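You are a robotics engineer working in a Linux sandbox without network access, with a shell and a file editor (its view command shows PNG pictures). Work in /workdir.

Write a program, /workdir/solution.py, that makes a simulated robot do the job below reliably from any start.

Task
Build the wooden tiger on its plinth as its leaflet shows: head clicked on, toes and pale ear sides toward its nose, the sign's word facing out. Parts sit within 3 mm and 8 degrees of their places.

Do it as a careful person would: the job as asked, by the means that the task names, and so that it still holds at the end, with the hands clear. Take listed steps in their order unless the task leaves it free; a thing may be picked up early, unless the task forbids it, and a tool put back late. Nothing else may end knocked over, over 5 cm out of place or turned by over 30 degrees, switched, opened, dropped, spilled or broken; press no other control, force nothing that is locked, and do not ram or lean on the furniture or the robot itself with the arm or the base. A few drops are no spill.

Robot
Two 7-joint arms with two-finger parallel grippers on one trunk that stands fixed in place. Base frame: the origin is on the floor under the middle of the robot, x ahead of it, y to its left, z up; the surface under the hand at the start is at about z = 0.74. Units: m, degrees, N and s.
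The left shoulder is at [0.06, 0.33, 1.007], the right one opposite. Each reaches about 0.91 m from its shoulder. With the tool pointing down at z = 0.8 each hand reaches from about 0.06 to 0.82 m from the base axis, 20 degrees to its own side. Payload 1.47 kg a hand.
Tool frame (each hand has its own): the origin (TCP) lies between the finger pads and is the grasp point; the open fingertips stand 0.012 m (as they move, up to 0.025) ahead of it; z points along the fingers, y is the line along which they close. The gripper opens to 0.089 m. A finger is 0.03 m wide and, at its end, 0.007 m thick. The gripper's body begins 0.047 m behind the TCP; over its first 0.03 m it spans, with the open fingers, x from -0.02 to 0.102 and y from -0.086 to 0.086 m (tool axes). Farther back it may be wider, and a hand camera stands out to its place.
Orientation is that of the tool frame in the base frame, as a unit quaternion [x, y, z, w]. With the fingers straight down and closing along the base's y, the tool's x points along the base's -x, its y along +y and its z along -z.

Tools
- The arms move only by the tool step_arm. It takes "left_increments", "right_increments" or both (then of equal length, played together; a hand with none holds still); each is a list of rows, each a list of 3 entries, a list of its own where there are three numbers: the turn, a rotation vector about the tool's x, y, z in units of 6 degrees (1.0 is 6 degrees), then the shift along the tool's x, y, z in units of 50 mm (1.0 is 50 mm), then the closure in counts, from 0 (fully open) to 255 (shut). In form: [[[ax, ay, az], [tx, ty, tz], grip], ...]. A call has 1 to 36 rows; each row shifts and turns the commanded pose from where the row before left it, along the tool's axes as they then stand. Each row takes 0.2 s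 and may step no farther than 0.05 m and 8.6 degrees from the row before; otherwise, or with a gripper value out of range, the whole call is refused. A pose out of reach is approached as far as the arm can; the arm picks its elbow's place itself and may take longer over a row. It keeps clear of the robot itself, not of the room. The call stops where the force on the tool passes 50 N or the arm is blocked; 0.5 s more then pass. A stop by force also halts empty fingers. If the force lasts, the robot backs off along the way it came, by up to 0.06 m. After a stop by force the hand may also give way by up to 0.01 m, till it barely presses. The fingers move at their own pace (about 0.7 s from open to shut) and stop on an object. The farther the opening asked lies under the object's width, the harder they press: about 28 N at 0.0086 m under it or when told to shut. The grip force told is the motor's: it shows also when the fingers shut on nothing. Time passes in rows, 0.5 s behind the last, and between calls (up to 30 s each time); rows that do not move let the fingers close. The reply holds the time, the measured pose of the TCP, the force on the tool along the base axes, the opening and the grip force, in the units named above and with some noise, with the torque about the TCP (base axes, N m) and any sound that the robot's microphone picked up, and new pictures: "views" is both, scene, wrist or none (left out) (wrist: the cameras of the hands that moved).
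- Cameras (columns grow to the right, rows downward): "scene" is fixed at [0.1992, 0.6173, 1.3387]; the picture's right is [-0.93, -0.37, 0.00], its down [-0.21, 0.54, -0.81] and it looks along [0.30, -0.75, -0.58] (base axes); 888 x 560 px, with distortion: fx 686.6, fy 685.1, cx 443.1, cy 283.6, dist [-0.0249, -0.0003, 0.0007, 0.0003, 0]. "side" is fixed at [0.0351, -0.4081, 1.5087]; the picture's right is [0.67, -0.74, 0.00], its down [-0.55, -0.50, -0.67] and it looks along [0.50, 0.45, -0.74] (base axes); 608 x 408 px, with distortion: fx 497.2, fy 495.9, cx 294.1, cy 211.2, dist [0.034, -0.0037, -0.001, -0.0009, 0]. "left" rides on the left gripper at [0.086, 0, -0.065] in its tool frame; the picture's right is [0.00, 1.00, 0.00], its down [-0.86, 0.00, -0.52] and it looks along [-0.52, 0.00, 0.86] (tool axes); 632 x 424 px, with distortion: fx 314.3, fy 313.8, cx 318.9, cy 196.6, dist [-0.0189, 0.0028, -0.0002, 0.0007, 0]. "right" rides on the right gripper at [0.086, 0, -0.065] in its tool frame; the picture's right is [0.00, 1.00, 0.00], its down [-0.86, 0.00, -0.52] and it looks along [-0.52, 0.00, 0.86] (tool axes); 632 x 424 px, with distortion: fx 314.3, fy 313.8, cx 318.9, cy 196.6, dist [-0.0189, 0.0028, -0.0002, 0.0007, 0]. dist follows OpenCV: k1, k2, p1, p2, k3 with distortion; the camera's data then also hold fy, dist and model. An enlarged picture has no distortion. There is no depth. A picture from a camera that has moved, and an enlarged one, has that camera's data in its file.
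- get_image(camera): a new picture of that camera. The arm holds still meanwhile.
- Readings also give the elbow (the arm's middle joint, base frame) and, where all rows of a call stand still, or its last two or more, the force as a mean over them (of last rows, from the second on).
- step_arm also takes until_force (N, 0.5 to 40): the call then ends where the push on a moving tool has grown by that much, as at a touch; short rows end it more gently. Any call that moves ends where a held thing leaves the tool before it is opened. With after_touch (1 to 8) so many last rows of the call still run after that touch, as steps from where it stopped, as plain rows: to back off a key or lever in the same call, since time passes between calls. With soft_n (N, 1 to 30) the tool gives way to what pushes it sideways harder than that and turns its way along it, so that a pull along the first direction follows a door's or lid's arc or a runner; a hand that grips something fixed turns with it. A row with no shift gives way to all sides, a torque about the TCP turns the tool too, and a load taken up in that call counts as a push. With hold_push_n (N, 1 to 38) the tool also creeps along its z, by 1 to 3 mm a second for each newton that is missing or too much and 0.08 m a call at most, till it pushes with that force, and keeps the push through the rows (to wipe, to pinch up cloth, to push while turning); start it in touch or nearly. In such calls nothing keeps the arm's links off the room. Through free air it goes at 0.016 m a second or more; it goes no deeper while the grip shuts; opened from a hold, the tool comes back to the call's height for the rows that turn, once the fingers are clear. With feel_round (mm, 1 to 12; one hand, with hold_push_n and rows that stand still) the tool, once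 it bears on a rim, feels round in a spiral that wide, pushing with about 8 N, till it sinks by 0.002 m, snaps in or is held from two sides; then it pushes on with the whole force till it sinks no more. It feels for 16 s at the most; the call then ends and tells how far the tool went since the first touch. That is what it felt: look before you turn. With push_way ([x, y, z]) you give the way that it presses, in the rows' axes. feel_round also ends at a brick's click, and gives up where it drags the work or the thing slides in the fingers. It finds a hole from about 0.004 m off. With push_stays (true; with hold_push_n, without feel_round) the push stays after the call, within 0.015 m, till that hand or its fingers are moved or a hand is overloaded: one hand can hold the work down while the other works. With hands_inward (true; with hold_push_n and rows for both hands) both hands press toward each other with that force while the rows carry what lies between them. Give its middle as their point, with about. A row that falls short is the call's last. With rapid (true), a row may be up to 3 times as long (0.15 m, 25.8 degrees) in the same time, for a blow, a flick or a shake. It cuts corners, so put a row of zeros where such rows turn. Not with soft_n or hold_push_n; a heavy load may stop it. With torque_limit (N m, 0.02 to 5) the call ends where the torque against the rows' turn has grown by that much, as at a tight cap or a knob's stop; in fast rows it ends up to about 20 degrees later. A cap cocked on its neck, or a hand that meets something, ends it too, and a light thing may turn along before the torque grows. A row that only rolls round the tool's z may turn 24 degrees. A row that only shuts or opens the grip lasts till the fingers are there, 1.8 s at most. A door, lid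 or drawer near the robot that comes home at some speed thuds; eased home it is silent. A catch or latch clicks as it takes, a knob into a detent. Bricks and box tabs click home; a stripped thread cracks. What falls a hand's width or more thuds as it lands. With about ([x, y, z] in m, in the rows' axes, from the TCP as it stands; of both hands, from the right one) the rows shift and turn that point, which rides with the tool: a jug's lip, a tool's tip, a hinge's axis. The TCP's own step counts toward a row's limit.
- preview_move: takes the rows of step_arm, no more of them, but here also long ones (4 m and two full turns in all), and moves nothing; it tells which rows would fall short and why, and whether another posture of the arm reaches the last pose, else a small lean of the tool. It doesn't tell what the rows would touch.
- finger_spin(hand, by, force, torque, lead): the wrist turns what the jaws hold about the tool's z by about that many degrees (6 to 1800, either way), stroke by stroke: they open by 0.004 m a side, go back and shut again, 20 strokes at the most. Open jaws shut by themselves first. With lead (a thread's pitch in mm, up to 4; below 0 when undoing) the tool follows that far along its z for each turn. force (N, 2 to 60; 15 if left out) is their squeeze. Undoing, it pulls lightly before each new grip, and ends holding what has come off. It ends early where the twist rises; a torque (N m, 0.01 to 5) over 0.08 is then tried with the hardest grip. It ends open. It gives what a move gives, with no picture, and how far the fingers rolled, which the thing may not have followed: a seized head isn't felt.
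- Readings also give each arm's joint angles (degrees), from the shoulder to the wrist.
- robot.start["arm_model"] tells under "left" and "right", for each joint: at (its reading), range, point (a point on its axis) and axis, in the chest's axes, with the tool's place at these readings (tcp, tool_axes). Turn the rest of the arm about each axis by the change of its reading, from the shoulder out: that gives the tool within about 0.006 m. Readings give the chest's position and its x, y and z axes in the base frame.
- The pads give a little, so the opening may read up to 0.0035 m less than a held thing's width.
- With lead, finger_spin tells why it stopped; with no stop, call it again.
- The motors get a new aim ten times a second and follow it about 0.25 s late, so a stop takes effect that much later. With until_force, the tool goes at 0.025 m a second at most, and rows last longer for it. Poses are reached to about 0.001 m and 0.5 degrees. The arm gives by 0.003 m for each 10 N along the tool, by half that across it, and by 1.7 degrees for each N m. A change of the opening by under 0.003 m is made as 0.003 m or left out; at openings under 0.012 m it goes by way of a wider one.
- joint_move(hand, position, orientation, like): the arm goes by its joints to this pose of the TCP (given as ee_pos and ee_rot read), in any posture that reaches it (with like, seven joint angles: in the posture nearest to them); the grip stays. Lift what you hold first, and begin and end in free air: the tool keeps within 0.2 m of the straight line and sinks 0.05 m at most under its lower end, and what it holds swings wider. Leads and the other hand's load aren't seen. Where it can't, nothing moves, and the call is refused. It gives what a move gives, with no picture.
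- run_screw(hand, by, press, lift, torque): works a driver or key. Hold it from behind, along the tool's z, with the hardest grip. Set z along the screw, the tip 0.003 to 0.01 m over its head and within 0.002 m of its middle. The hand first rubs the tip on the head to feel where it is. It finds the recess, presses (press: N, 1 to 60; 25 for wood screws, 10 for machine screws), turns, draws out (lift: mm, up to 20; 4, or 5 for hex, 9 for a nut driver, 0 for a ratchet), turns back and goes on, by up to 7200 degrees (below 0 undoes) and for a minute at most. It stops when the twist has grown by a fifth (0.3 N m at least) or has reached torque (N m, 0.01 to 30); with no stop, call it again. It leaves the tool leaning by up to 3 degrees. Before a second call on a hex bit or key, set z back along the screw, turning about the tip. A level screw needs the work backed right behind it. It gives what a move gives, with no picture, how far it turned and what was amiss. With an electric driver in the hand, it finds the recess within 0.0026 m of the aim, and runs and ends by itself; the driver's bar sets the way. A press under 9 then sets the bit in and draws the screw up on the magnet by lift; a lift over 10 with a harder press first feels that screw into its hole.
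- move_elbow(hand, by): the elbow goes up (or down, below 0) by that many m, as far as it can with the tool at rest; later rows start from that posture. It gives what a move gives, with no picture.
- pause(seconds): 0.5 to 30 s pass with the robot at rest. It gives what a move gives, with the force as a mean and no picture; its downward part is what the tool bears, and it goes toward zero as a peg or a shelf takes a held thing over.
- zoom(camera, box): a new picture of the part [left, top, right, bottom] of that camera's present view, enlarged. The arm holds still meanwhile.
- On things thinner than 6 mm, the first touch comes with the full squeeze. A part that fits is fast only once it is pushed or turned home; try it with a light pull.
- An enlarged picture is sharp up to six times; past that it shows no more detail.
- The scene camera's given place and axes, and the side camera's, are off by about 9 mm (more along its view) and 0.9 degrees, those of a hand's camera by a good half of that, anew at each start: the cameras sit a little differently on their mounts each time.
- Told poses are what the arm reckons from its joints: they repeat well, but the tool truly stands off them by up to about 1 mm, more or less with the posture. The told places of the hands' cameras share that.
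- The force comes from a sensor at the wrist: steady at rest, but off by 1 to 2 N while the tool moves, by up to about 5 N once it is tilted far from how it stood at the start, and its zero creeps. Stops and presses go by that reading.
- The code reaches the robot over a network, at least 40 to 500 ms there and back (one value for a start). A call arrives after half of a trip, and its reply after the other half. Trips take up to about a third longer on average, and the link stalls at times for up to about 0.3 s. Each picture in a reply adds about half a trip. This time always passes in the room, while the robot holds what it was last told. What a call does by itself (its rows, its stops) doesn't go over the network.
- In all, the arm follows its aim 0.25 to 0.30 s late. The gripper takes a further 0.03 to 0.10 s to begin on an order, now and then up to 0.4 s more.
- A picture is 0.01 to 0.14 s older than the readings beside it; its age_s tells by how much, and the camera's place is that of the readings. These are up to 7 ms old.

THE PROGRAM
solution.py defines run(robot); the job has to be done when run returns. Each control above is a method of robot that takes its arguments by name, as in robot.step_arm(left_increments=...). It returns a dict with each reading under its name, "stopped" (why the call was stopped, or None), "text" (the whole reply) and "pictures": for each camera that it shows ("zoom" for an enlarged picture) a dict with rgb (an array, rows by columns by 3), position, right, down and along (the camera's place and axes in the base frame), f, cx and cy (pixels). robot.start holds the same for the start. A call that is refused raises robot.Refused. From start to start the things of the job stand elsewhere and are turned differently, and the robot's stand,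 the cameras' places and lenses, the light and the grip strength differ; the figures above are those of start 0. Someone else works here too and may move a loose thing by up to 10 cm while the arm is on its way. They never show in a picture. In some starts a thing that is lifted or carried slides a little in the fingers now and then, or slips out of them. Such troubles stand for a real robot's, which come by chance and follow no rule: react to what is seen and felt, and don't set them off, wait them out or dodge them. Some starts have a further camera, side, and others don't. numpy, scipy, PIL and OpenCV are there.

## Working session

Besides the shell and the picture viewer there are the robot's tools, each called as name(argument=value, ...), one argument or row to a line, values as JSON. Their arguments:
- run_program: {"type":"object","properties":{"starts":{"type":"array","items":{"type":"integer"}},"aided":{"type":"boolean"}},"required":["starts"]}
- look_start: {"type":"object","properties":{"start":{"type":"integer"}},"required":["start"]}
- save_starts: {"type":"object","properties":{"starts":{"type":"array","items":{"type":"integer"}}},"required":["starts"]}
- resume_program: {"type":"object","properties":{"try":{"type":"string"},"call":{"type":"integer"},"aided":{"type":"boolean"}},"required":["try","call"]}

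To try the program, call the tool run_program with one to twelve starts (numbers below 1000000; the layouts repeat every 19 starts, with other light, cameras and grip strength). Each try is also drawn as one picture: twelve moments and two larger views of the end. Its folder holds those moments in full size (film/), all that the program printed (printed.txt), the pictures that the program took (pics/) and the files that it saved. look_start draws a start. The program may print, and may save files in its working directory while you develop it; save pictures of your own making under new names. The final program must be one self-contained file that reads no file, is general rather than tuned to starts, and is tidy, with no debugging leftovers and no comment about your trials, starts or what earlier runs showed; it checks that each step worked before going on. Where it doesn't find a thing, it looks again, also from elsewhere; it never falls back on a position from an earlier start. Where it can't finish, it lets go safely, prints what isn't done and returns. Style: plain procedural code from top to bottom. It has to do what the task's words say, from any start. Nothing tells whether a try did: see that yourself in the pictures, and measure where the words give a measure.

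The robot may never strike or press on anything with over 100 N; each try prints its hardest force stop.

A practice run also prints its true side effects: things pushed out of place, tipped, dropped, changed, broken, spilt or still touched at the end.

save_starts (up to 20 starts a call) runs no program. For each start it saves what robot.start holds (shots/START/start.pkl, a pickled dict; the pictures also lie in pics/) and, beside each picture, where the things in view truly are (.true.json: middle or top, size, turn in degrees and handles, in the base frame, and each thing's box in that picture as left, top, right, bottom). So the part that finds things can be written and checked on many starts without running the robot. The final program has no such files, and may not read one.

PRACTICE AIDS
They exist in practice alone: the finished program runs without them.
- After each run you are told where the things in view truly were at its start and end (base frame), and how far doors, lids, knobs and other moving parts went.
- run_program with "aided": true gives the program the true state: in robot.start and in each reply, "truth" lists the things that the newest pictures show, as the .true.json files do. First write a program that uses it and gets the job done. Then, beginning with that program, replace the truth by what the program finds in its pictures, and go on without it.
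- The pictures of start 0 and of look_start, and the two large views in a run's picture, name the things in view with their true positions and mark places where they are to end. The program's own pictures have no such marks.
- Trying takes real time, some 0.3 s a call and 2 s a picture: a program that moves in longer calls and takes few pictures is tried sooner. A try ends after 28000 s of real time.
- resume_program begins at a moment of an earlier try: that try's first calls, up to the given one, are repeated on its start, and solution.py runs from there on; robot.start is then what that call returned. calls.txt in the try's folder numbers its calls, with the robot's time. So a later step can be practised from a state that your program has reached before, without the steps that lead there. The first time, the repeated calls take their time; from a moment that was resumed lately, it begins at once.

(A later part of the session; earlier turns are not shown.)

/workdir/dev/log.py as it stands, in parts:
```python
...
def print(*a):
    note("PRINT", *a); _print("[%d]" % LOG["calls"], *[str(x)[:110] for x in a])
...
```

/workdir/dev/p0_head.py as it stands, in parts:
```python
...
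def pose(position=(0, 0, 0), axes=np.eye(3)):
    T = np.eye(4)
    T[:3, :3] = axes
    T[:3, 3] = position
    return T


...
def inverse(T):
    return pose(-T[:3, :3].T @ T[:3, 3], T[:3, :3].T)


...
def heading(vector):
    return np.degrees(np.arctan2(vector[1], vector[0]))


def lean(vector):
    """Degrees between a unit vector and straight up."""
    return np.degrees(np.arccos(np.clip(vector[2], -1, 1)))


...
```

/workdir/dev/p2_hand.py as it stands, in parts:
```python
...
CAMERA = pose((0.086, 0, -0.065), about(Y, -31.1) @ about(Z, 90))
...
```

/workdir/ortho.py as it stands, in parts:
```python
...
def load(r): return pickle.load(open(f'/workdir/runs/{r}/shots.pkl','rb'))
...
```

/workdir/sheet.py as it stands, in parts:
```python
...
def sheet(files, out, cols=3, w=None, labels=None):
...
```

View /workdir/runs/045_start197/film.png

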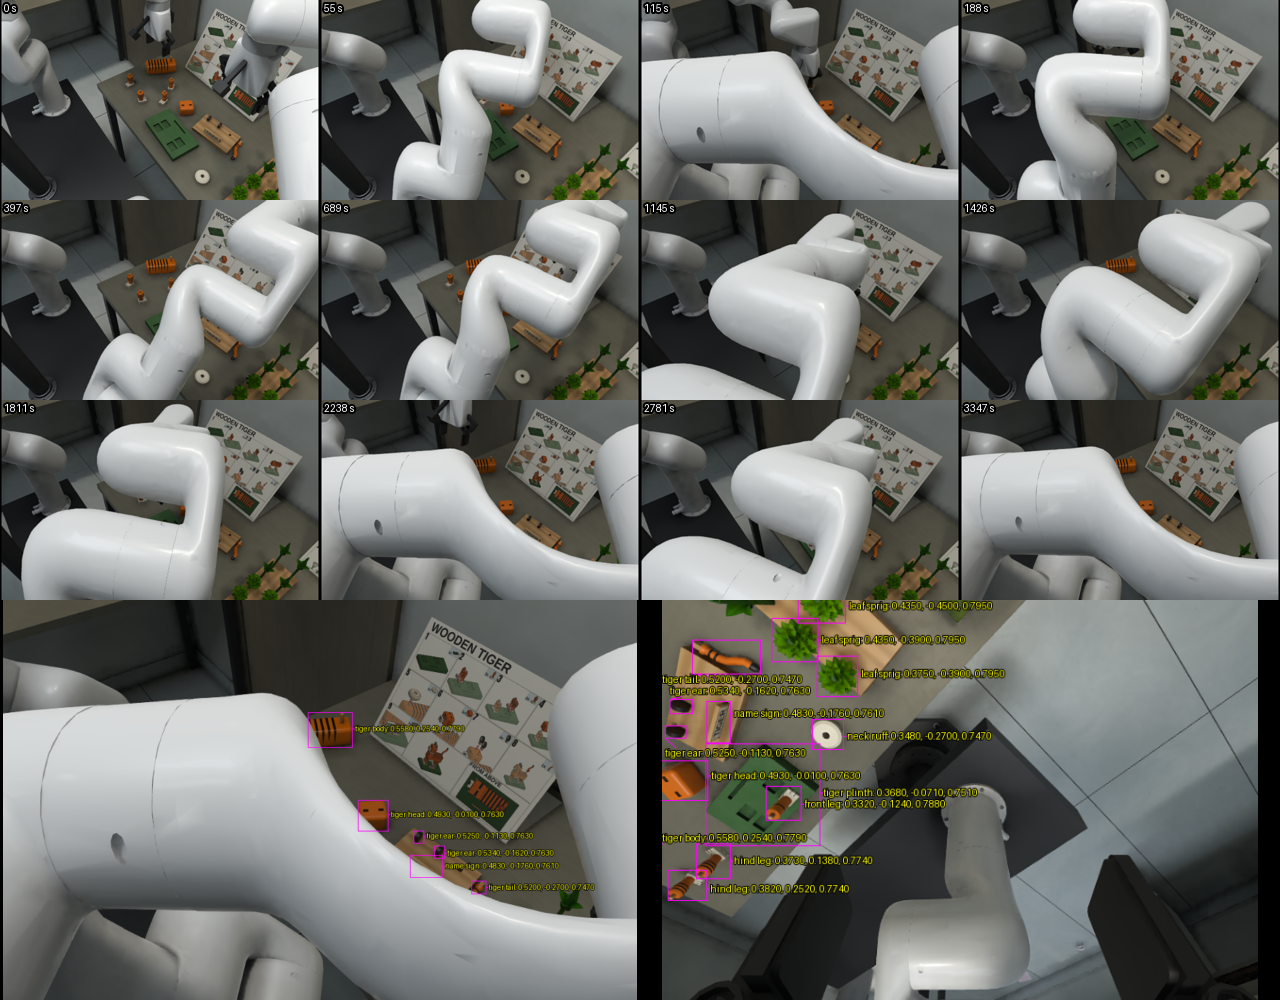

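```bash
cd /workdir; awk '{printf "%s %s %s|", $1,$2,substr($4,1,1)} END{print ""}' runs/045_start197/calls.txt | cut -c1-3800; ls runs/045_start197/film; sed -n 1,175p dev/p6_search.py | head -5 >/dev/null
```

```text
1 3.6 j|2 4.4 s|3 5.7 j|4 5.8 g|5 9.6 j|6 9.7 g|7 11.4 j|8 11.6 g|9 14.0 j|10 14.1 g|11 17.4 j|12 18.3 s|13 21.8 j|14 21.9 g|15 25.6 j|16 25.7 g|17 28.3 j|18 28.4 g|19 31.8 j|20 31.9 g|21 43.4 j|22 43.5 z|23 44.7 z|24 46.0 z|25 48.5 j|26 48.6 z|27 50.0 j|28 50.1 z|29 51.6 j|30 51.7 z|31 55.2 j|32 55.3 z|33 60.6 j|34 60.7 z|35 64.0 z|36 69.5 z|37 75.4 z|38 83.8 j|39 83.9 z|40 90.9 j|41 91.0 z|42 98.3 j|43 98.4 z|44 109.6 j|45 111.0 s|46 113.3 j|47 115.5 j|48 115.6 z|49 116.6 s|50 119.3 s|51 119.4 z|52 120.4 s|53 121.7 s|54 122.9 s|55 126.3 s|56 127.3 s|57 129.4 j|58 129.5 z|59 130.0 z|60 131.2 j|61 132.3 s|62 133.8 s|63 135.3 s|64 138.5 j|65 138.6 g|66 142.4 j|67 142.5 g|68 144.3 j|69 144.4 g|70 146.9 j|71 147.0 g|72 150.4 j|73 151.3 s|74 154.8 j|75 154.9 g|76 159.5 j|77 159.6 g|78 162.2 j|79 162.3 g|80 164.9 j|81 165.0 g|82 169.6 j|83 169.7 z|84 173.4 j|85 173.5 z|86 176.7 j|87 176.8 z|88 181.1 j|89 181.2 z|90 185.3 j|91 185.4 z|92 187.5 z|93 191.4 j|94 191.5 z|95 193.9 j|96 194.0 z|97 194.6 z|98 197.1 j|99 197.2 z|100 199.0 j|101 199.1 z|102 200.6 s|103 202.9 j|104 203.7 s|105 203.8 z|106 209.0 j|107 209.1 z|108 224.9 j|109 225.0 z|110 242.7 j|111 242.8 z|112 275.3 j|113 275.4 z|114 291.1 j|115 291.2 z|116 322.4 j|117 322.5 z|118 336.4 j|119 336.5 z|120 349.8 j|121 349.9 z|122 364.6 j|123 364.7 z|124 397.2 j|125 397.4 z|126 402.4 z|127 409.2 j|128 409.3 z|129 416.1 j|130 418.0 j|131 418.9 s|132 422.1 j|133 422.1 g|134 426.1 j|135 426.1 g|136 427.8 j|137 427.9 g|138 430.3 j|139 430.4 g|140 434.2 j|141 435.0 s|142 438.0 j|143 438.1 g|144 442.0 j|145 442.1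 g|146 444.6 j|147 444.7 g|148 447.1 j|149 447.2 g|150 451.7 j|151 451.8 z|152 455.4 j|153 455.6 z|154 461.1 j|155 463.8 j|156 465.5 j|157 465.6 z|158 482.6 j|159 482.7 z|160 515.1 j|161 517.4 j|162 519.6 j|163 521.6 j|164 521.7 z|165 540.1 j|166 540.2 z|167 571.9 s|168 573.4 j|169 574.6 s|170 574.7 z|171 589.2 j|172 589.3 z|173 605.8 j|174 607.4 j|175 607.5 z|176 620.4 j|177 622.5 j|178 622.6 z|179 636.3 j|180 636.4 z|181 650.5 j|182 650.6 z|183 664.0 j|184 664.1 z|185 678.1 j|186 678.2 z|187 683.0 z|188 688.9 j|189 689.0 z|190 696.1 j|191 698.9 j|192 699.7 s|193 702.3 j|194 702.4 g|195 706.4 j|196 706.5 g|197 708.0 j|198 708.1 g|199 710.3 j|200 710.4 g|201 714.3 j|202 715.1 s|203 718.4 j|204 718.5 g|205 723.1 j|206 723.2 g|207 725.6 j|208 725.7 g|209 728.9 j|210 728.9 g|211 739.0 j|212 739.1 z|213 744.9 j|214 745.0 z|215 750.5 j|216 752.7 j|217 752.8 z|218 770.4 j|219 770.5 z|220 802.9 j|221 804.9 j|222 807.0 j|223 807.1 z|224 824.8 j|225 825.0 z|226 857.1 j|227 859.1 j|228 861.1 j|229 861.2 z|230 876.0 j|231 876.1 z|232 908.2 j|233 908.3 z|234 923.1 j|235 923.2 z|236 938.1 j|237 938.2 z|238 969.8 j|239 972.8 j|240 972.9 z|241 987.4 j|242 987.5 z|243 1002.1 j|244 1002.2 z|245 1016.1 j|246 1016.2 z|247 1031.0 j|248 1031.1 z|249 1036.0 z|250 1041.7 j|251 1041.8 z|252 1048.7 j|253 1048.8 z|254 1057.8 j|255 1059.8 s|256 1062.8 j|257 1062.8 z|258 1064.7 s|259 1067.1 s|260 1067.2 z|261 1068.3 s|262 1069.3 s|263 1070.5 s|264 1074.1 s|265 1075.1 s|266 1077.2 j|267 1078.7 s|268 1080.1 s|269 1082.7 j|270 1082.8 g|271 1086.5 j|272 1086.6 g|273 1088.6 j|274 1088.7 g|275 1091.2 j|276 1091.3 g|277 1094.7 j|278 1095.5 s|279 1099.8 j|280 1099.9 g|281 1103.8 j|282 1104.0 g|283 1105.8 j|284 1105.9 g|285 1108.4 j|286 1108.5 g|287 1113.0 j|288 1113.1 z|289 1116.5 j|290 1116.6 z|291 1118.8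 j|292 1118.9 z|293 1122.2 j|294 1122.3 z|295 1124.3 z|296 1128.3 j|297 1128.4 z|298 1131.6 j|299 1131.7 z|300 1134.1 j|301 1134.2 z|302 1135.7 j|303 1135.8 z|304 1138.2 j|305 1138.3 z|306 1140.7 j|307 1140.8 z|308 1145.0 j|309 1145.1 z|310 1162.4 j|311 1162.5 z|312 1195.0 j|313 1195.1 z|314 1209.7 j|315 1209.8 z|316 1224.6 j|317 1226.4 j|318 1228.6 j|319 1228.7 z|320 1245.7 j|321 1245.8 z|322 1278.6 j|323 1281.7 j|
00_0s.png
01_55s.png
02_115s.png
03_188s.png
04_397s.png
05_689s.png
06_1145s.png
07_1426s.png
08_1811s.png
09_2238s.png
10_2781s.png
11_3347s.png
```

```bash
cd /workdir; export OMP_NUM_THREADS=1; cat > /tmp/pv.py <<'EOF'
exec(open('/workdir/dev/env.py').read())
import json
from PIL import Image
run=sys.argv[1];want=sys.argv[2].split(',')
calls=[l.split() for l in open(f'/workdir/runs/{run}/calls.txt')]
pc=[c for c in calls if c[-1] in('zoom','get_image')]
F=sorted([f for f in glob.glob(f'/workdir/runs/{run}/pics/*.png') if not f.split('/')[-1].startswith('000')],key=lambda f:int(f.split('/')[-1].split('_')[0]))
print(len(pc),len(F))
ims=[];lab=[]
for c,f in zip(pc,F):
    if c[0] in want:
        j=json.load(open(f[:-3]+'json'));A=Rotation.from_matrix(np.transpose([j['right'],j['down'],j['along']])).as_matrix()
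        T=pose(j['position'],A)@inverse(CAMERA);print(c[0],f.split('/')[-1],T[:3,3]*1e3,heading(T[:3,0]),lean(-T[:3,2]))
        ims.append(np.array(Image.open(f).convert('RGB')));lab.append(c[0])
sheet(ims,'/workdir/pics/a.png',3,520,lab)
EOF
python /tmp/pv.py 045_start197 51,58,59,65,67,69,71,75,83; grep -n "bare" dev/p[0-9]*.py
```

```text
298 298
51 067_zoom.png [450.27  79.3  800.91] -149.65905763677674 0.3081171081299658
58 076_zoom.png [ 273.09 -130.92  883.35] -79.10597251038745 1.3796301112958385
59 077_zoom.png [ 272.97 -130.87  883.19] -79.16916833281644 1.3772619885504078
65 084_left.png [ 360.58  139.62 1070.58] -165.03031704444362 11.810078003929686
67 086_left.png [ 540.39  159.27 1090.45] -14.885844983412776 10.00849881371232
69 088_left.png [ 529.83  379.99 1090.27] 50.099921945121906 9.840849076957813
71 091_left.png [ 348.73  379.12 1069.58] 130.34383848152424 10.29338163754506
75 096_right.png [ 360.38  -59.66 1070.65] 164.9460030372722 12.000663312106658
83 105_zoom.png [ 331.59 -190.41  975.57] -106.92366771185961 14.941298313322728
dev/p3_fit.py:5:# Redness, greenness and darkness that each colour has against the bare table.
dev/p4_arm.py:63:def posture(hand, goal, near=None, barely=False):
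dev/p4_arm.py:66:    With near, they continue from those angles. With near or barely, they may come close to the joints' ends.
dev/p4_arm.py:69:    if barely or near is not None:
dev/p4_arm.py:75:    if np.linalg.norm(wrist) > 0.76 and not barely:
dev/p4_arm.py:207:    if end is None and (end := posture(hand, goal, barely=True)) is None:
dev/p4_arm.py:279:    toll = places[:, 2] - here[2] + 0.02 + cKDTree(state["bare"][:, :2]).query(places[:, :2])[0]
dev/p6_find.py:47:        bare = (np.abs(warmth) < 0.07) & (np.abs(green - blue) < 0.14) & (light > -0.55) & (light < 0.22) & ~over[2]
dev/p6_find.py:54:            "plain": bare,
dev/p6_find.py:55:            "bare": ndimage.binary_erosion(bare | ~free, iterations=4, border_value=1),
dev/p6_find.py:184:        clear += seen & (masks["bare"] | explained)[rows, columns]
dev/p6_find.py:190:    state["bare"] = points.reshape(*shape, 3)[inland, 0]
dev/p6_search.py:153:    beyond = cKDTree(state["bare"]).query(cell_centres([0]))[0] > 0.09
dev/p7_plan.py:221:    spots = state["bare"][::3]
```

View /workdir/pics/a.png

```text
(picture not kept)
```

```bash
cd /workdir; cat dev/p7_plan.py; grep -n -A32 "^def map_clutter" dev/p6_find.py; cat dev/p6_search.py
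```

```text
# ---------------------------------------------------------------- choosing grasps

# Where the pads may pinch a part: the middle (mm), the lines along which they may close,
# the width there (mm) and a cost for being second choice.
ROUND = [about(Z, angle) @ X for angle in range(0, 180, 15)]
LEG_ENDS = [((0, 0, 8), [Y], 24, 1.5), ((0, 0, 8), [X], 36, 1.5), ((6, 0, 64), ROUND, 8, 2), ((6, 0, 34.5), [Z], 69, 3)]
PINCHES = {
    "front leg": [((6, 0, 52), ROUND, 21.6, 0), ((6, 0, 36), ROUND, 20.6, 1.5)] + LEG_ENDS,
    "hind leg": [((6, 0, 49), ROUND, 28, 0), ((6, 0, 39), ROUND, 28, 1.5)] + LEG_ENDS,
    "body": [((x, 0, z), [Y], 56, abs(x) / 25 + (z < 30)) for x in (-24, -12, 0, 12, 24) for z in (15, 35)]
            + [((x, y, 26), [Z], 52, abs(x) / 25) for x in (0, 24, 40) for y in (-10, 10)],
    "ruff": [((0, 0, 7.4), ROUND, 48.8, 0)]
            + [(centre, [Z], 14.8, 1) for centre in ring(14, (0, 0, 7.4))[::2]],
    "head": [((0, 0, z), [Y], 56, cost) for z, cost in ((29, 0), (36, 0.5), (12, 1))]
            + [((6, y, 23), [Z], 46, 0.5) for y in (-12, 12)] + [((0, y, 33), [X], 50, 1.5) for y in (-12, 0, 12)],
    "ear": [((0, 0, 27), [X], 7.8, 0), ((0, 0, 22.6), [Y], 22.6, 1), ((0, 0, 1.5), [Y], 10, 1),
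            ((0, 0, 1.5), [X], 6, 1), ((0, 0, 17), [Z], 33.9, 1.5)],
    "tail": [((0, 0, 15), [X], 15.9, 0), ((2.2, 0, 34.5), [about(Y, 13) @ X], 15.6, 1), ((17, 0, 69), [Y], 12, 0),
             ((20, 0, 81), ROUND[::2], 12, 1.5), ((0, 0, 15), ROUND[1:], 15.9, 1)],
    "sign": [((0, 0, 27), [X], 70, 0), ((0, 0, 17), [X], 70, 1)] + [((x, 0, 24), [Y], 6, 0.5) for x in (-20, 0, 20)]
            + [((x, 0, 17), [Z], 34, 0.5) for x in (-32, -20, 0, 20, 32)],
}
STAND_OFF = 0.075  # how far from a grasp the hand stops to look


@functools.lru_cache(2)
def grasps(kind):
    """The ways to pinch a part, each with the tool's pose in the part's frame, the width, the opening and a cost."""
    found, downs = [], np.array([-T[2, :3] for T in rest_poses(kind)])
    depths = (13, 8, 4.5) + {"ear": (1.6,), "sign": (1.6,), "tail": (3,)}.get(kind, ())
    for pinch, (centre, lines, width, cost) in enumerate(PINCHES[kind]):
        for line, flip, angle in itertools.product(lines, (1, -1), range(0, 360, 15)):
            along = about(line, angle) @ unit(np.cross(line, X if line[2] > 0.9 else Z))
            axes = np.c_[np.cross(flip * line, along), flip * line, along]
            down = downs[(downs @ along).argmax()]
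            if down @ along > 0.97:
                axes = turn(np.cross(along, down)) @ axes
            for depth, side, spread in itertools.product(depths, (0, -8, 8), (14, 7, 4)):
                origin = np.array(centre) / 1000 + axes @ (side / 1000, 0, depth / 1000 - fingertip(width / 1000))
                found.append({"tool": pose(origin, axes), "pinch": pinch, "width": width / 1000,
                              "opening": min((width + spread) / 1000, OPEN),
                              "cost": cost + (13 - depth) / 22 + (depth < 2) + abs(side) / 16 + (2 - spread / 7) ** 2})
    return found


def closes_cleanly(kind, grasp):
    """Whether the hand closes on a part only where it is meant to."""
    if "clean" not in grasp:
        points = apply(inverse(grasp["tool"]), SKINS[kind])
        grasp["clean"] = (distance_to(finger_shape(grasp["width"]), points).min() > -0.0006
                         and distance_to(PALM, points).min() > 0.006)
    return grasp["clean"]


def slant(grasp, T):
    return lean(-T[:3, :3] @ grasp["tool"][:3, 2])


def crowding(kind, grasp, T, way, points):
    """Cost of how near the hand comes to things at a grasp and on its way out; infinite if it is too near."""
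    if not closes_cleanly(kind, grasp):
        return np.inf
    G, own = T @ grasp["tool"], apply(T, SKINS[kind])
    fingers, palm = clearance(finger_shape(grasp["width"]), G, points, 0.01), 0.03
    if fingers < 0.0012:
        return np.inf
    points = np.r_[points, own]
    for back in (0, 0.012, 0.035, STAND_OFF):
        fingers = min(fingers, clearance(finger_shape(grasp["opening"]), shifted(G, way * back), points, 0.01))
        palm = min(palm, clearance(PALM, shifted(G, way * back), points, 0.03))
        if fingers < 0.0012 or palm < 0.004:
            return np.inf
    return 3 * max(0, 1 - fingers / 0.005) ** 2 + 4 * (1 - palm / 0.03) ** 2


def strain(hand, G, way, points, spare=0.03):
    """Cost of the arm's posture at a tool pose; infinite unless it can back off from there with reach to spare."""
    angles = posture(hand, G)
    if angles is None or posture(hand, shifted(G, way * (STAND_OFF + spare)), angles) is None:
        return np.inf
    room = arm_clearance(hand, angles, points)
    cramped = max(0, angles[3] - 155) / 20 + max(0, 70 - angles[3]) / 30 + max(0, abs(angles[6]) - 150) / 20
    return np.inf if room < 0.005 else max(0, 1 - room / 0.04) + cramped + abs(angles[2]) / 60


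def cheapest(options, further, count=1):
    """The best of some (cost, option) pairs once a further cost, which is slow to work out, is added."""
    best = []
    for cost, option in sorted(options, key=lambda pair: pair[0]):
        if len(best) == count and cost >= best[-1][0]:
            break
        cost += further(option)
        if cost < np.inf:
            best = sorted(best + [(cost, option)], key=lambda pair: pair[0])[:count]
    return best


def lifted_out(kind, T):
    """A pose, raised out of the table or a base where a picture's error has put it a little way in."""
    depths = [-distance_to(SHAPES[part["kind"]], apply(inverse(part["pose"]) @ T, SKINS[kind])).min()
              for part in located() if part["kind"] in BASES]
    sunk = [depth for depth in depths if depth < 0.003] + [state["table"] - outline_of(kind, T)[:, 2].min()]
    return shifted(T, max(0, *sunk) * Z)


def station(kind, T, without=None, spare=0.03):
    """A function that gives the cost of a hand's grasp on a part that rests at T."""
    points, T = obstacles(without), lifted_out(kind, T)
    near = points[np.linalg.norm(points - middle_of(kind, T), axis=1) < 0.3]
    far, known = thinned(points, 0.02), {}

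    def cost(hand, grasp):
        if id(grasp) not in known:
            known[id(grasp)] = crowding(kind, grasp, T, Z, near)
        return known[id(grasp)] + (known[id(grasp)] < np.inf and strain(hand, T @ grasp["tool"], Z, far, spare))
    return cost


def upright_grasps(kind, T, hands):
    """(cost, (hand, grasp)) pairs for the grasps that come from above on a part at T."""
    return [(grasp["cost"] + (angle / 25) ** 1.5 + 0.1 * (T[1, 3] * side_of(hand) < 0), (hand, grasp))
            for grasp in grasps(kind) if (angle := slant(grasp, T)) < 48 for hand in hands]


def varied_grasps(kind, T, hand, cost):
    """The few best (cost, (hand, grasp)) pairs for each place at which a part at T can be pinched."""
    options = upright_grasps(kind, T, [hand])
    groups = [[pair for pair in options if pair[1][1]["pinch"] == pinch] for pinch in range(len(PINCHES[kind]))]
    count = max(8, 70 // len(groups))
    return [pair for group in groups for pair in cheapest(group, lambda option: cost(*option), count)]


def passing_cost(kind, given, taken):
    """Cost of two hands holding a part at once, of the one coming and of the other going."""
    aloft, cost = pose(2 * Z), 0.0
    for moving, staying in ((taken, given), (given, taken)):
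        if "skin" not in staying:
            staying["skin"] = apply(aloft @ staying["tool"], skin(finger_shape(staying["width"]) + PALM, 0.004))
        cost += crowding(kind, moving, aloft, -moving["tool"][:3, 2], staying["skin"])
        if cost == np.inf:
            break
    return cost


def meeting(kind, giver, given, taken):
    """The best (cost, pose) at which a part can pass from one hand to the other, or None."""
    first, second = given["tool"][:3], taken["tool"][:3]
    across = unit(first[:, 2] - second[:, 2])
    along = first[:, 2] + second[:, 2] - 0.1 * (first[:, 0] + second[:, 0])
    along = unit(along - across * (along @ across) + 1e-6 * np.cross(across, first[:, 1] + first[:, 0]))
    inward = -side_of(giver) * Y
    level = np.c_[-Z, inward, np.cross(-Z, inward)] @ np.c_[along, across, np.cross(along, across)].T
    points, options = thinned(obstacles(), 0.012), []
    for x, y, z, yaw, tilt in grid((0.36, 0.46), (-0.12, 0, 0.12), (0.1, 0.17, 0.27), (-25, 0, 25), (-70, -35, 0, 30)):
        R = about(Z, yaw) @ about(Y, tilt) @ level
        T = pose((x, y, state["table"] + z) - R @ bounds(kind).mean(0), R)
        options.append((abs(y) * 2 + z * 3 + abs(yaw) / 80 + abs(tilt) / 100, T))

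    def further(T):
        cost, balls = 0.0, []
        for hand, grasp in ((giver, given), (other(giver), taken)):
            G = T @ grasp["tool"]
            solids = PALM + finger_shape(grasp["opening"])
            if min(clearance(solids, shifted(G, -back * G[:3, 2]), points) for back in (0, STAND_OFF)) < 0.035:
                return np.inf
            cost += strain(hand, G, -G[:3, 2], points)
            if cost == np.inf:
                return cost
            balls.append(arm_balls(hand, posture(hand, G)))
        return cost if cKDTree(balls[0]).query(balls[1])[0].min() > 0.16 else np.inf
    return next(iter(cheapest(options, further)), None)


def plan_passing(kind, givers, goal):
    """The best way to bring a part to its goal by way of the other hand, from (cost, (hand, grasp)) pairs.

    Gives the cost, the giving hand, its grasp, the other hand's grasp and the pose where they meet, or None.
    """
    at_goal, options = station(kind, goal), []
    for hand in {hand for _, (hand, _) in givers}:
        takers = varied_grasps(kind, goal, other(hand), at_goal)
        options += [(cost + more, (hand, given, taken))
                    for cost, (giver, given) in givers for more, (_, taken) in takers
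                    if giver == hand and given["tool"][:3, 2] @ taken["tool"][:3, 2] < 0.4]
    plans = []
    for cost, (hand, given, taken) in cheapest(options, lambda option: passing_cost(kind, *option[1:]), 4):
        place = meeting(kind, hand, given, taken)
        if place:
            plans.append((cost + place[0], hand, given, taken, place[1]))
    return min(plans, key=lambda plan: plan[0], default=None)


def plan_transfer(part, goal):
    """The cost, the hand and the grasp with which a part is best taken up for its goal, or None.

    It goes there directly or by way of the other hand. Failing that, or with no goal, it is only moved.
    """
    kind, T = part["kind"], part["pose"]
    at_rest, plans = station(kind, T, part), []
    if goal is not None:
        at_goal = station(kind, goal, part)
        direct = [(cost + (slant(grasp, goal) / 25) ** 1.5, (hand, grasp))
                  for cost, (hand, grasp) in upright_grasps(kind, T, HANDS)
                  if slant(grasp, T) < 40 and slant(grasp, goal) < 48]
        best = cheapest(direct, lambda option: (cost := at_goal(*option)) + (cost < np.inf and at_rest(*option)))
        plans = [(cost, *option) for cost, option in best]
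    if not plans or plans[0][0] > 9:
        givers = [pair for hand in HANDS for pair in varied_grasps(kind, T, hand, at_rest)]
        plans += [(cost + 14, *option) for cost, option in givers]
        passing = goal is not None and plan_passing(kind, givers, goal)
        if passing:
            plans.append((passing[0] + 4, *passing[1:3]))
    return min(plans, key=lambda plan: plan[0], default=None)


def plan_setting_down(hand, grasp, kind):
    """A pose on a free piece of the table at which a held part can be left, or None."""
    points, reach = obstacles(), size_of(kind) / 2
    spots = state["bare"][::3]
    room = cKDTree(points[:, :2]).query(spots[:, :2])[0] - reach
    costs = 60 * np.maximum(0, 0.06 - room) + 3 * np.linalg.norm(spots[:, :2] - (0.45, 0.15 * side_of(hand)), axis=1)
    as_held = pose(axes=Rotation.align_vectors([-Z], [grasp["tool"][:3, 2]])[0].as_matrix())
    as_held = shifted(as_held, -apply(as_held, corners(SHAPES[kind]))[:, 2].min() * Z)
    options = [(costs[k] + (slant(grasp, rest) / 25) ** 1.5 + 4 * (rest is as_held),
                pose(spots[k], about(Z, yaw)) @ rest)
               for rest in rest_poses(kind) + [as_held] if slant(grasp, rest) < 50
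               for k in np.argsort(costs)[:60] if room[k] > 0.01 for yaw in range(0, 360, 45)]
    solids, points = PALM + finger_shape(grasp["opening"]), thinned(points)

    def further(T):
        room = min(clearance(solids, shifted(T @ grasp["tool"], lift * Z), points) for lift in (0.012, STAND_OFF))
        return np.inf if room < 0.008 else strain(hand, T @ grasp["tool"], Z, points)
    return next((T for _, T in cheapest(options, further)), None)
175:def map_clutter(views):
176-    """Note the table's top, and points on what else stands about: coloured things, and leaflets that lean away."""
177-    axes = [np.arange(0.1, 1.0, 0.01), np.arange(-0.65, 0.65, 0.01), state["table"] + np.arange(0, 0.28, 0.01)]
178-    points, shape = grid(*axes), [len(axis) for axis in axes]
179-    known = [(body, part["pose"]) for part in located() for body in SHAPES[part["kind"]]]
180-    clear, coloured, count = np.zeros((3, *shape), int)
181-    for view in views:
182-        rows, columns, seen = (values.reshape(shape) for values in pixels_of(view, points))
183-        masks, explained = colour_masks(view), covering(view, known, 9)
184-        clear += seen & (masks["bare"] | explained)[rows, columns]
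185-        coloured += seen & (masks["coloured"] & ~explained)[rows, columns]
186-        count += seen
187-    patches = ndimage.label(ndimage.binary_opening((clear >= np.maximum(0.7 * count, 2))[:, :, 0], iterations=2))[0]
188-    table = patches == np.bincount(patches[patches > 0], minlength=1).argmax()
189-    inland = ndimage.binary_erosion(ndimage.binary_fill_holes(table), iterations=6)
190-    state["bare"] = points.reshape(*shape, 3)[inland, 0]
191-    hidden = np.maximum.accumulate(table, 0) & (clear[:, :, 0] == 0)
192-    leaflets = ndimage.binary_dilation(ndimage.binary_opening(hidden, np.ones((8, 14))), iterations=4, mask=hidden)
193-    leaflets = ndimage.binary_closing(leaflets, np.ones((1, 15)))
194-    taken = (coloured >= np.maximum(0.8 * count, 2)) & (clear == 0)
195-    taken[ndimage.binary_dilation(leaflets, iterations=2)] = False
196-    taken = ndimage.binary_propagation(taken & (np.arange(shape[2]) == 0), np.ones((3, 3, 3)), taken)
197-    for k in range(shape[2]):
198-        taken[k // 2:, :, k] |= leaflets[:shape[0] - k // 2]
199-    state["clutter"] = points[(taken & ~ndimage.binary_erosion(taken)).ravel()]
200-
201-
202-def survey(variant):
203-    """Whole pictures of the table from both hands. Each variant looks from other places."""
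204-    views = []
205-    for hand in HANDS:
206-        park(other(hand))
207-        if not state["load"][hand]:


# ---------------------------------------------------------------- finding a part that has fallen

BINS = 12  # directions into which edges are sorted


@functools.cache
def silhouettes(kind):
    """A part's edges as seen from all sides: its axes, places (m) and normals as complex numbers, and length."""
    view = {"hand": "left", "tool": inverse(state["camera"]["left"]), "f": 60 / size_of(kind),
            "centre": np.full(2, 500), "size": np.full(2, 1000)}
    found = []
    for k in range(200):
        R = turn(X * np.arccos(0.995 - k / 100)) @ about(Z, 137.5 * k)
        T = pose(SIGHT * Z - R @ bounds(kind).mean(0), R)
        places, normals, _ = outline_samples(view, SHAPES[kind], T, [], np.inf)
        some = np.linspace(0, len(places) - 1, 64).astype(int)
        flat = places[:, :2] @ (1, 1j) * SIGHT / places[:, 2]
        found.append((R, flat[some], normals[some] @ (1, 1j), len(places)))
    return found


def edge_maps(view, frame, cell, half, known):
    """For each direction, how near each cell of a plane lies to a picture's edge that no known part explains."""
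    steps = np.arange(-3 * half, 3 * half + 1) * cell / 3
    pixels = project(view, apply(frame, grid(steps, steps, [0])[:, [1, 0, 2]]))[0].reshape(len(steps), -1, 2)
    drawn = np.zeros(view["size"][::-1], np.uint8)
    for solids, T in known:
        placed = [(body, U) for others, U in known if others is not solids for body in others]
        places = outline_samples(view, solids, T, placed, np.inf)[0]
        for pixel, depth in zip(*project(view, places)):
            cv2.circle(drawn, pixel.round().astype(int).tolist(), int(0.001 * view["f"] / depth) + 1, 1, -1)
    new = in_picture(view, pixels, 3) & (cv2.remap(drawn, pixels.astype(np.float32), None, cv2.INTER_NEAREST) == 0)
    colour = cv2.GaussianBlur(cv2.remap(view["smooth"], pixels.astype(np.float32), None, cv2.INTER_LINEAR), (0, 0), 0.8)
    slopes = cv2.Sobel(colour, -1, 1, 0) + 1j * cv2.Sobel(colour, -1, 0, 1)
    double = (slopes ** 2).sum(2)
    strength = new * np.clip((np.sqrt(np.abs(double) / (colour.sum(2) + 30)) - 0.7) / 1.5, 0, 1)
    maps, disc = [], cv2.getStructuringElement(cv2.MORPH_ELLIPSE, (9, 9))
    for k in range(BINS):
        aligned = np.clip((np.cos(np.angle(double) - 2 * np.pi * k / BINS) - 0.6) / 0.3, 0, 1)
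        spread = cv2.dilate((strength * aligned).astype(np.float32), disc)
        maps.append(cv2.GaussianBlur(spread, (0, 0), 2)[::3, ::3])
    return (np.array(maps) * 255).astype(np.uint8)


def rough_poses(kind, view, centre, radius, count=60):
    """Poses, turned in any way and within radius of a point, at which a part's edges match a picture's."""
    right, _, _, origin = camera_of(view)[:3].T
    frame = pose(centre, Rotation.align_vectors([centre - origin, right], [Z, X], [np.inf, 1])[0].as_matrix())
    cell = max(size_of(kind) / 60, 0.0008)
    own, span = int(0.55 * size_of(kind) / cell), int(radius / cell)
    known = [(SHAPES[part["kind"]], part["pose"]) for part in located() if shown(view, part["kind"], part["pose"]) > 0]
    maps = edge_maps(view, frame, cell, own + span, known + [(finger_shape(view["opening"]), view["tool"])])
    windows = np.lib.stride_tricks.sliding_window_view(maps, (2 * span + 1, 2 * span + 1), (1, 2))
    found = []
    for (R, places, normals, length), roll in itertools.product(silhouettes(kind), np.radians(range(0, 360, 9))):
        cells = places * np.exp(1j * roll) / cell + own * (1 + 1j)
        bins = np.round((np.angle(normals) + roll) / np.pi * BINS).astype(int) % BINS
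        scores = windows[bins, cells.imag.round().astype(int), cells.real.round().astype(int)].sum(0, np.uint16)
        row, column = np.unravel_index(scores.argmax(), scores.shape)
        found.append(((scores.max() / 255 / len(bins) - 0.35) * np.sqrt(length), row - span, column - span, R, roll))
    poses = []
    for _, row, column, R, roll in sorted(found, key=lambda match: -match[0]):
        middle = apply(frame, (column * cell, row * cell, 0))
        axes = turn(np.cross(frame[:3, 2], unit(middle - origin))) @ frame[:3, :3] @ turn(roll * Z) @ R
        T = pose(middle - axes @ bounds(kind).mean(0), axes)
        if all(np.greater(apart(T, U, bounds(kind).mean(0)), (0.006, 20)).any() for U in poses):
            poses.append(T)
        if len(poses) == count:
            break
    return poses


def free_fit(kind, T, views, reach):
    """Fit a part that may lie in any way. Gives its pose, the pictures' support and the length of its edges.

    Each picture is judged after a small fit of its own, as they disagree by the arm's error.
    """
    solids, others = SHAPES[kind], neighbours(kind, T)
    sightings = [(view, np.eye(4), hand_in(view) + others) for view in views]
    T = fit(solids, sightings, T, prior(2 * reach, 12), reach)
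    own = [fit(solids, [sighting], T, prior(0.001, 0.5), 0.001) if len(views) > 1 else T for sighting in sightings]
    shares, lengths = np.transpose([support(view, solids, U, hidden) for (view, _, hidden), U in zip(sightings, own)])
    scales = [project(view, middle_of(kind, T))[1] / view["f"] / 0.0003 for view in views]
    points = apply(T, SKINS[kind][:200])
    sunk = points[:, 2] < state["table"] - 0.002
    for body, place in others:
        sunk |= distance_to([body], apply(inverse(place), points)) < -0.002
    return T, shares.mean() - min(0.1, 2 * sunk.mean()), lengths @ np.sqrt(scales)


def guess_poses(kind, view, centre, radius):
    """The poses near a point that suit one picture best, each also nearer to the camera and farther from it."""
    reach = max(0.003, size_of(kind) / 25)
    fits = [free_fit(kind, T, [view], reach) for T in rough_poses(kind, view, centre, radius) if not taken_up(kind, T)]
    return [shifted(T, unit(sight_line(view, middle_of(kind, T))) * depth)
            for T, _, _ in sorted(fits, key=merit, reverse=True)[:10] for depth in (-0.008, 0, 0.008)]


def best_free_fit(kind, guesses, views):
    """The best fit that comes of some guessed poses, or of their twins."""
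    for reach, kept, turns in ((0.004, 3, twins(kind)), (0.003, 4, [np.eye(4)]), (0.0015, 0, [])):
        fits = sorted((free_fit(kind, T, views, reach) for T in guesses), key=merit, reverse=True)
        guesses = [T @ twin for T, _, _ in fits[:kept] for twin in turns]
    return fits[0]


def lies_firm(kind, T):
    """Whether a part at this pose lies on the table or on a known part, and not in one."""
    gap = outline_of(kind, T)[:, 2].min() - state["table"]
    return gap > -0.004 and clearance(SHAPES[kind], T, obstacles()) < 0.005 and not taken_up(kind, T)


def search_round(centre, radius):
    """Look for the missing parts, lying in any way, within a radius of a point. Tells whether one was there."""
    kinds = sorted({part["kind"] for part in missing()} - set(BASES), key=size_of, reverse=True)
    first = kinds and look_at("ruff", pose(centre), radius=radius + size_of(kinds[0]) / 2)
    found = []
    for kind in kinds if first else ():
        height = max(centre[2], state["table"] + size_of(kind) / 5)
        guesses = guess_poses(kind, first, np.r_[centre[:2], height], radius)
        if guesses and (fitted := best_free_fit(kind, guesses, [first]))[1] > 0.55:
            found.append((kind, fitted, guesses))
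    for kind, (T, share, _), guesses in sorted(found, key=lambda item: -merit(item[1])):
        second = look_at(kind, T, radius=size_of(kind) / 2 + 0.01, unlike=first)
        if second:
            guesses += [T] + guess_poses(kind, second, middle_of(kind, T), 0.015)
            T, share, _ = best_free_fit(kind, guesses, [first, second])
        if share > (0.62 if second else 0.85) and lies_firm(kind, T):
            set_pose(missing([kind])[0], T)
            return True
    return False


def strange_volume(views):
    """For each cell over the table, how well the pictures agree on something unknown there."""
    known, strange = [(body, part["pose"]) for part in located() for body in SHAPES[part["kind"]]], []
    for view in views:
        masks = colour_masks(view)
        usual = masks["plain"].copy()
        for colour in {body["colour"] for body, _ in known} - {"pocket"}:
            expected = masks[colour] if colour in ("green", "wood", "orange") else True
            usual |= expected & covering(view, [pair for pair in known if pair[0]["colour"] == colour], 2)
        strange.append(~usual)
    return ndimage.gaussian_filter(agreement(views, strange, 0.21), 1.0)


def new_things(views):
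    """The (centre, radius) of each thing that has turned up on the table or the tiger, the clearest first."""
    volume = strange_volume(views) - ndimage.maximum_filter(state["background"], 3)
    volume *= ndimage.maximum_filter(cells_of_parts(volume.shape), 9) | (np.arange(volume.shape[2]) * CELL < 0.05)
    beyond = cKDTree(state["bare"]).query(cell_centres([0]))[0] > 0.09
    volume[beyond.reshape(volume.shape[:2])] = 0
    labels, count = ndimage.label(volume > 0.2)
    things = []
    for label in range(1, count + 1):
        cells = np.argwhere(labels == label)
        weights = volume[tuple(cells.T)] ** 2
        middle = weights @ cells / weights.sum()
        radius = min(0.015 + CELL * np.linalg.norm(cells - middle, axis=1).max(), 0.07)
        things.append((weights.max(), np.r_[AREA[0], state["table"] + CELL / 2] + middle * CELL, radius))
    return [thing[1:] for thing in sorted(things, key=lambda thing: -thing[0])]


def find_fallen(views, volumes):
    """Find missing parts where something new or their colour shows, or else on the stand or the plinth."""
    places = new_things(views)[:len(missing()) + 3]
    places[1:1] = [(middle_of(kind, T), 0.035) for kinds in SEARCH_ORDER if missing(kinds)
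                   for (_, kind, T), *_ in likely_places(kinds, volumes)[:1]]
    places += [(apply(part["pose"], (x, 0, 0.022)), 0.06) for part in located()[::-1] if part["kind"] in BASES
               for x in (-0.045, 0.045)]
    for centre, radius in places:
        while search_round(centre, radius):
            pass
```

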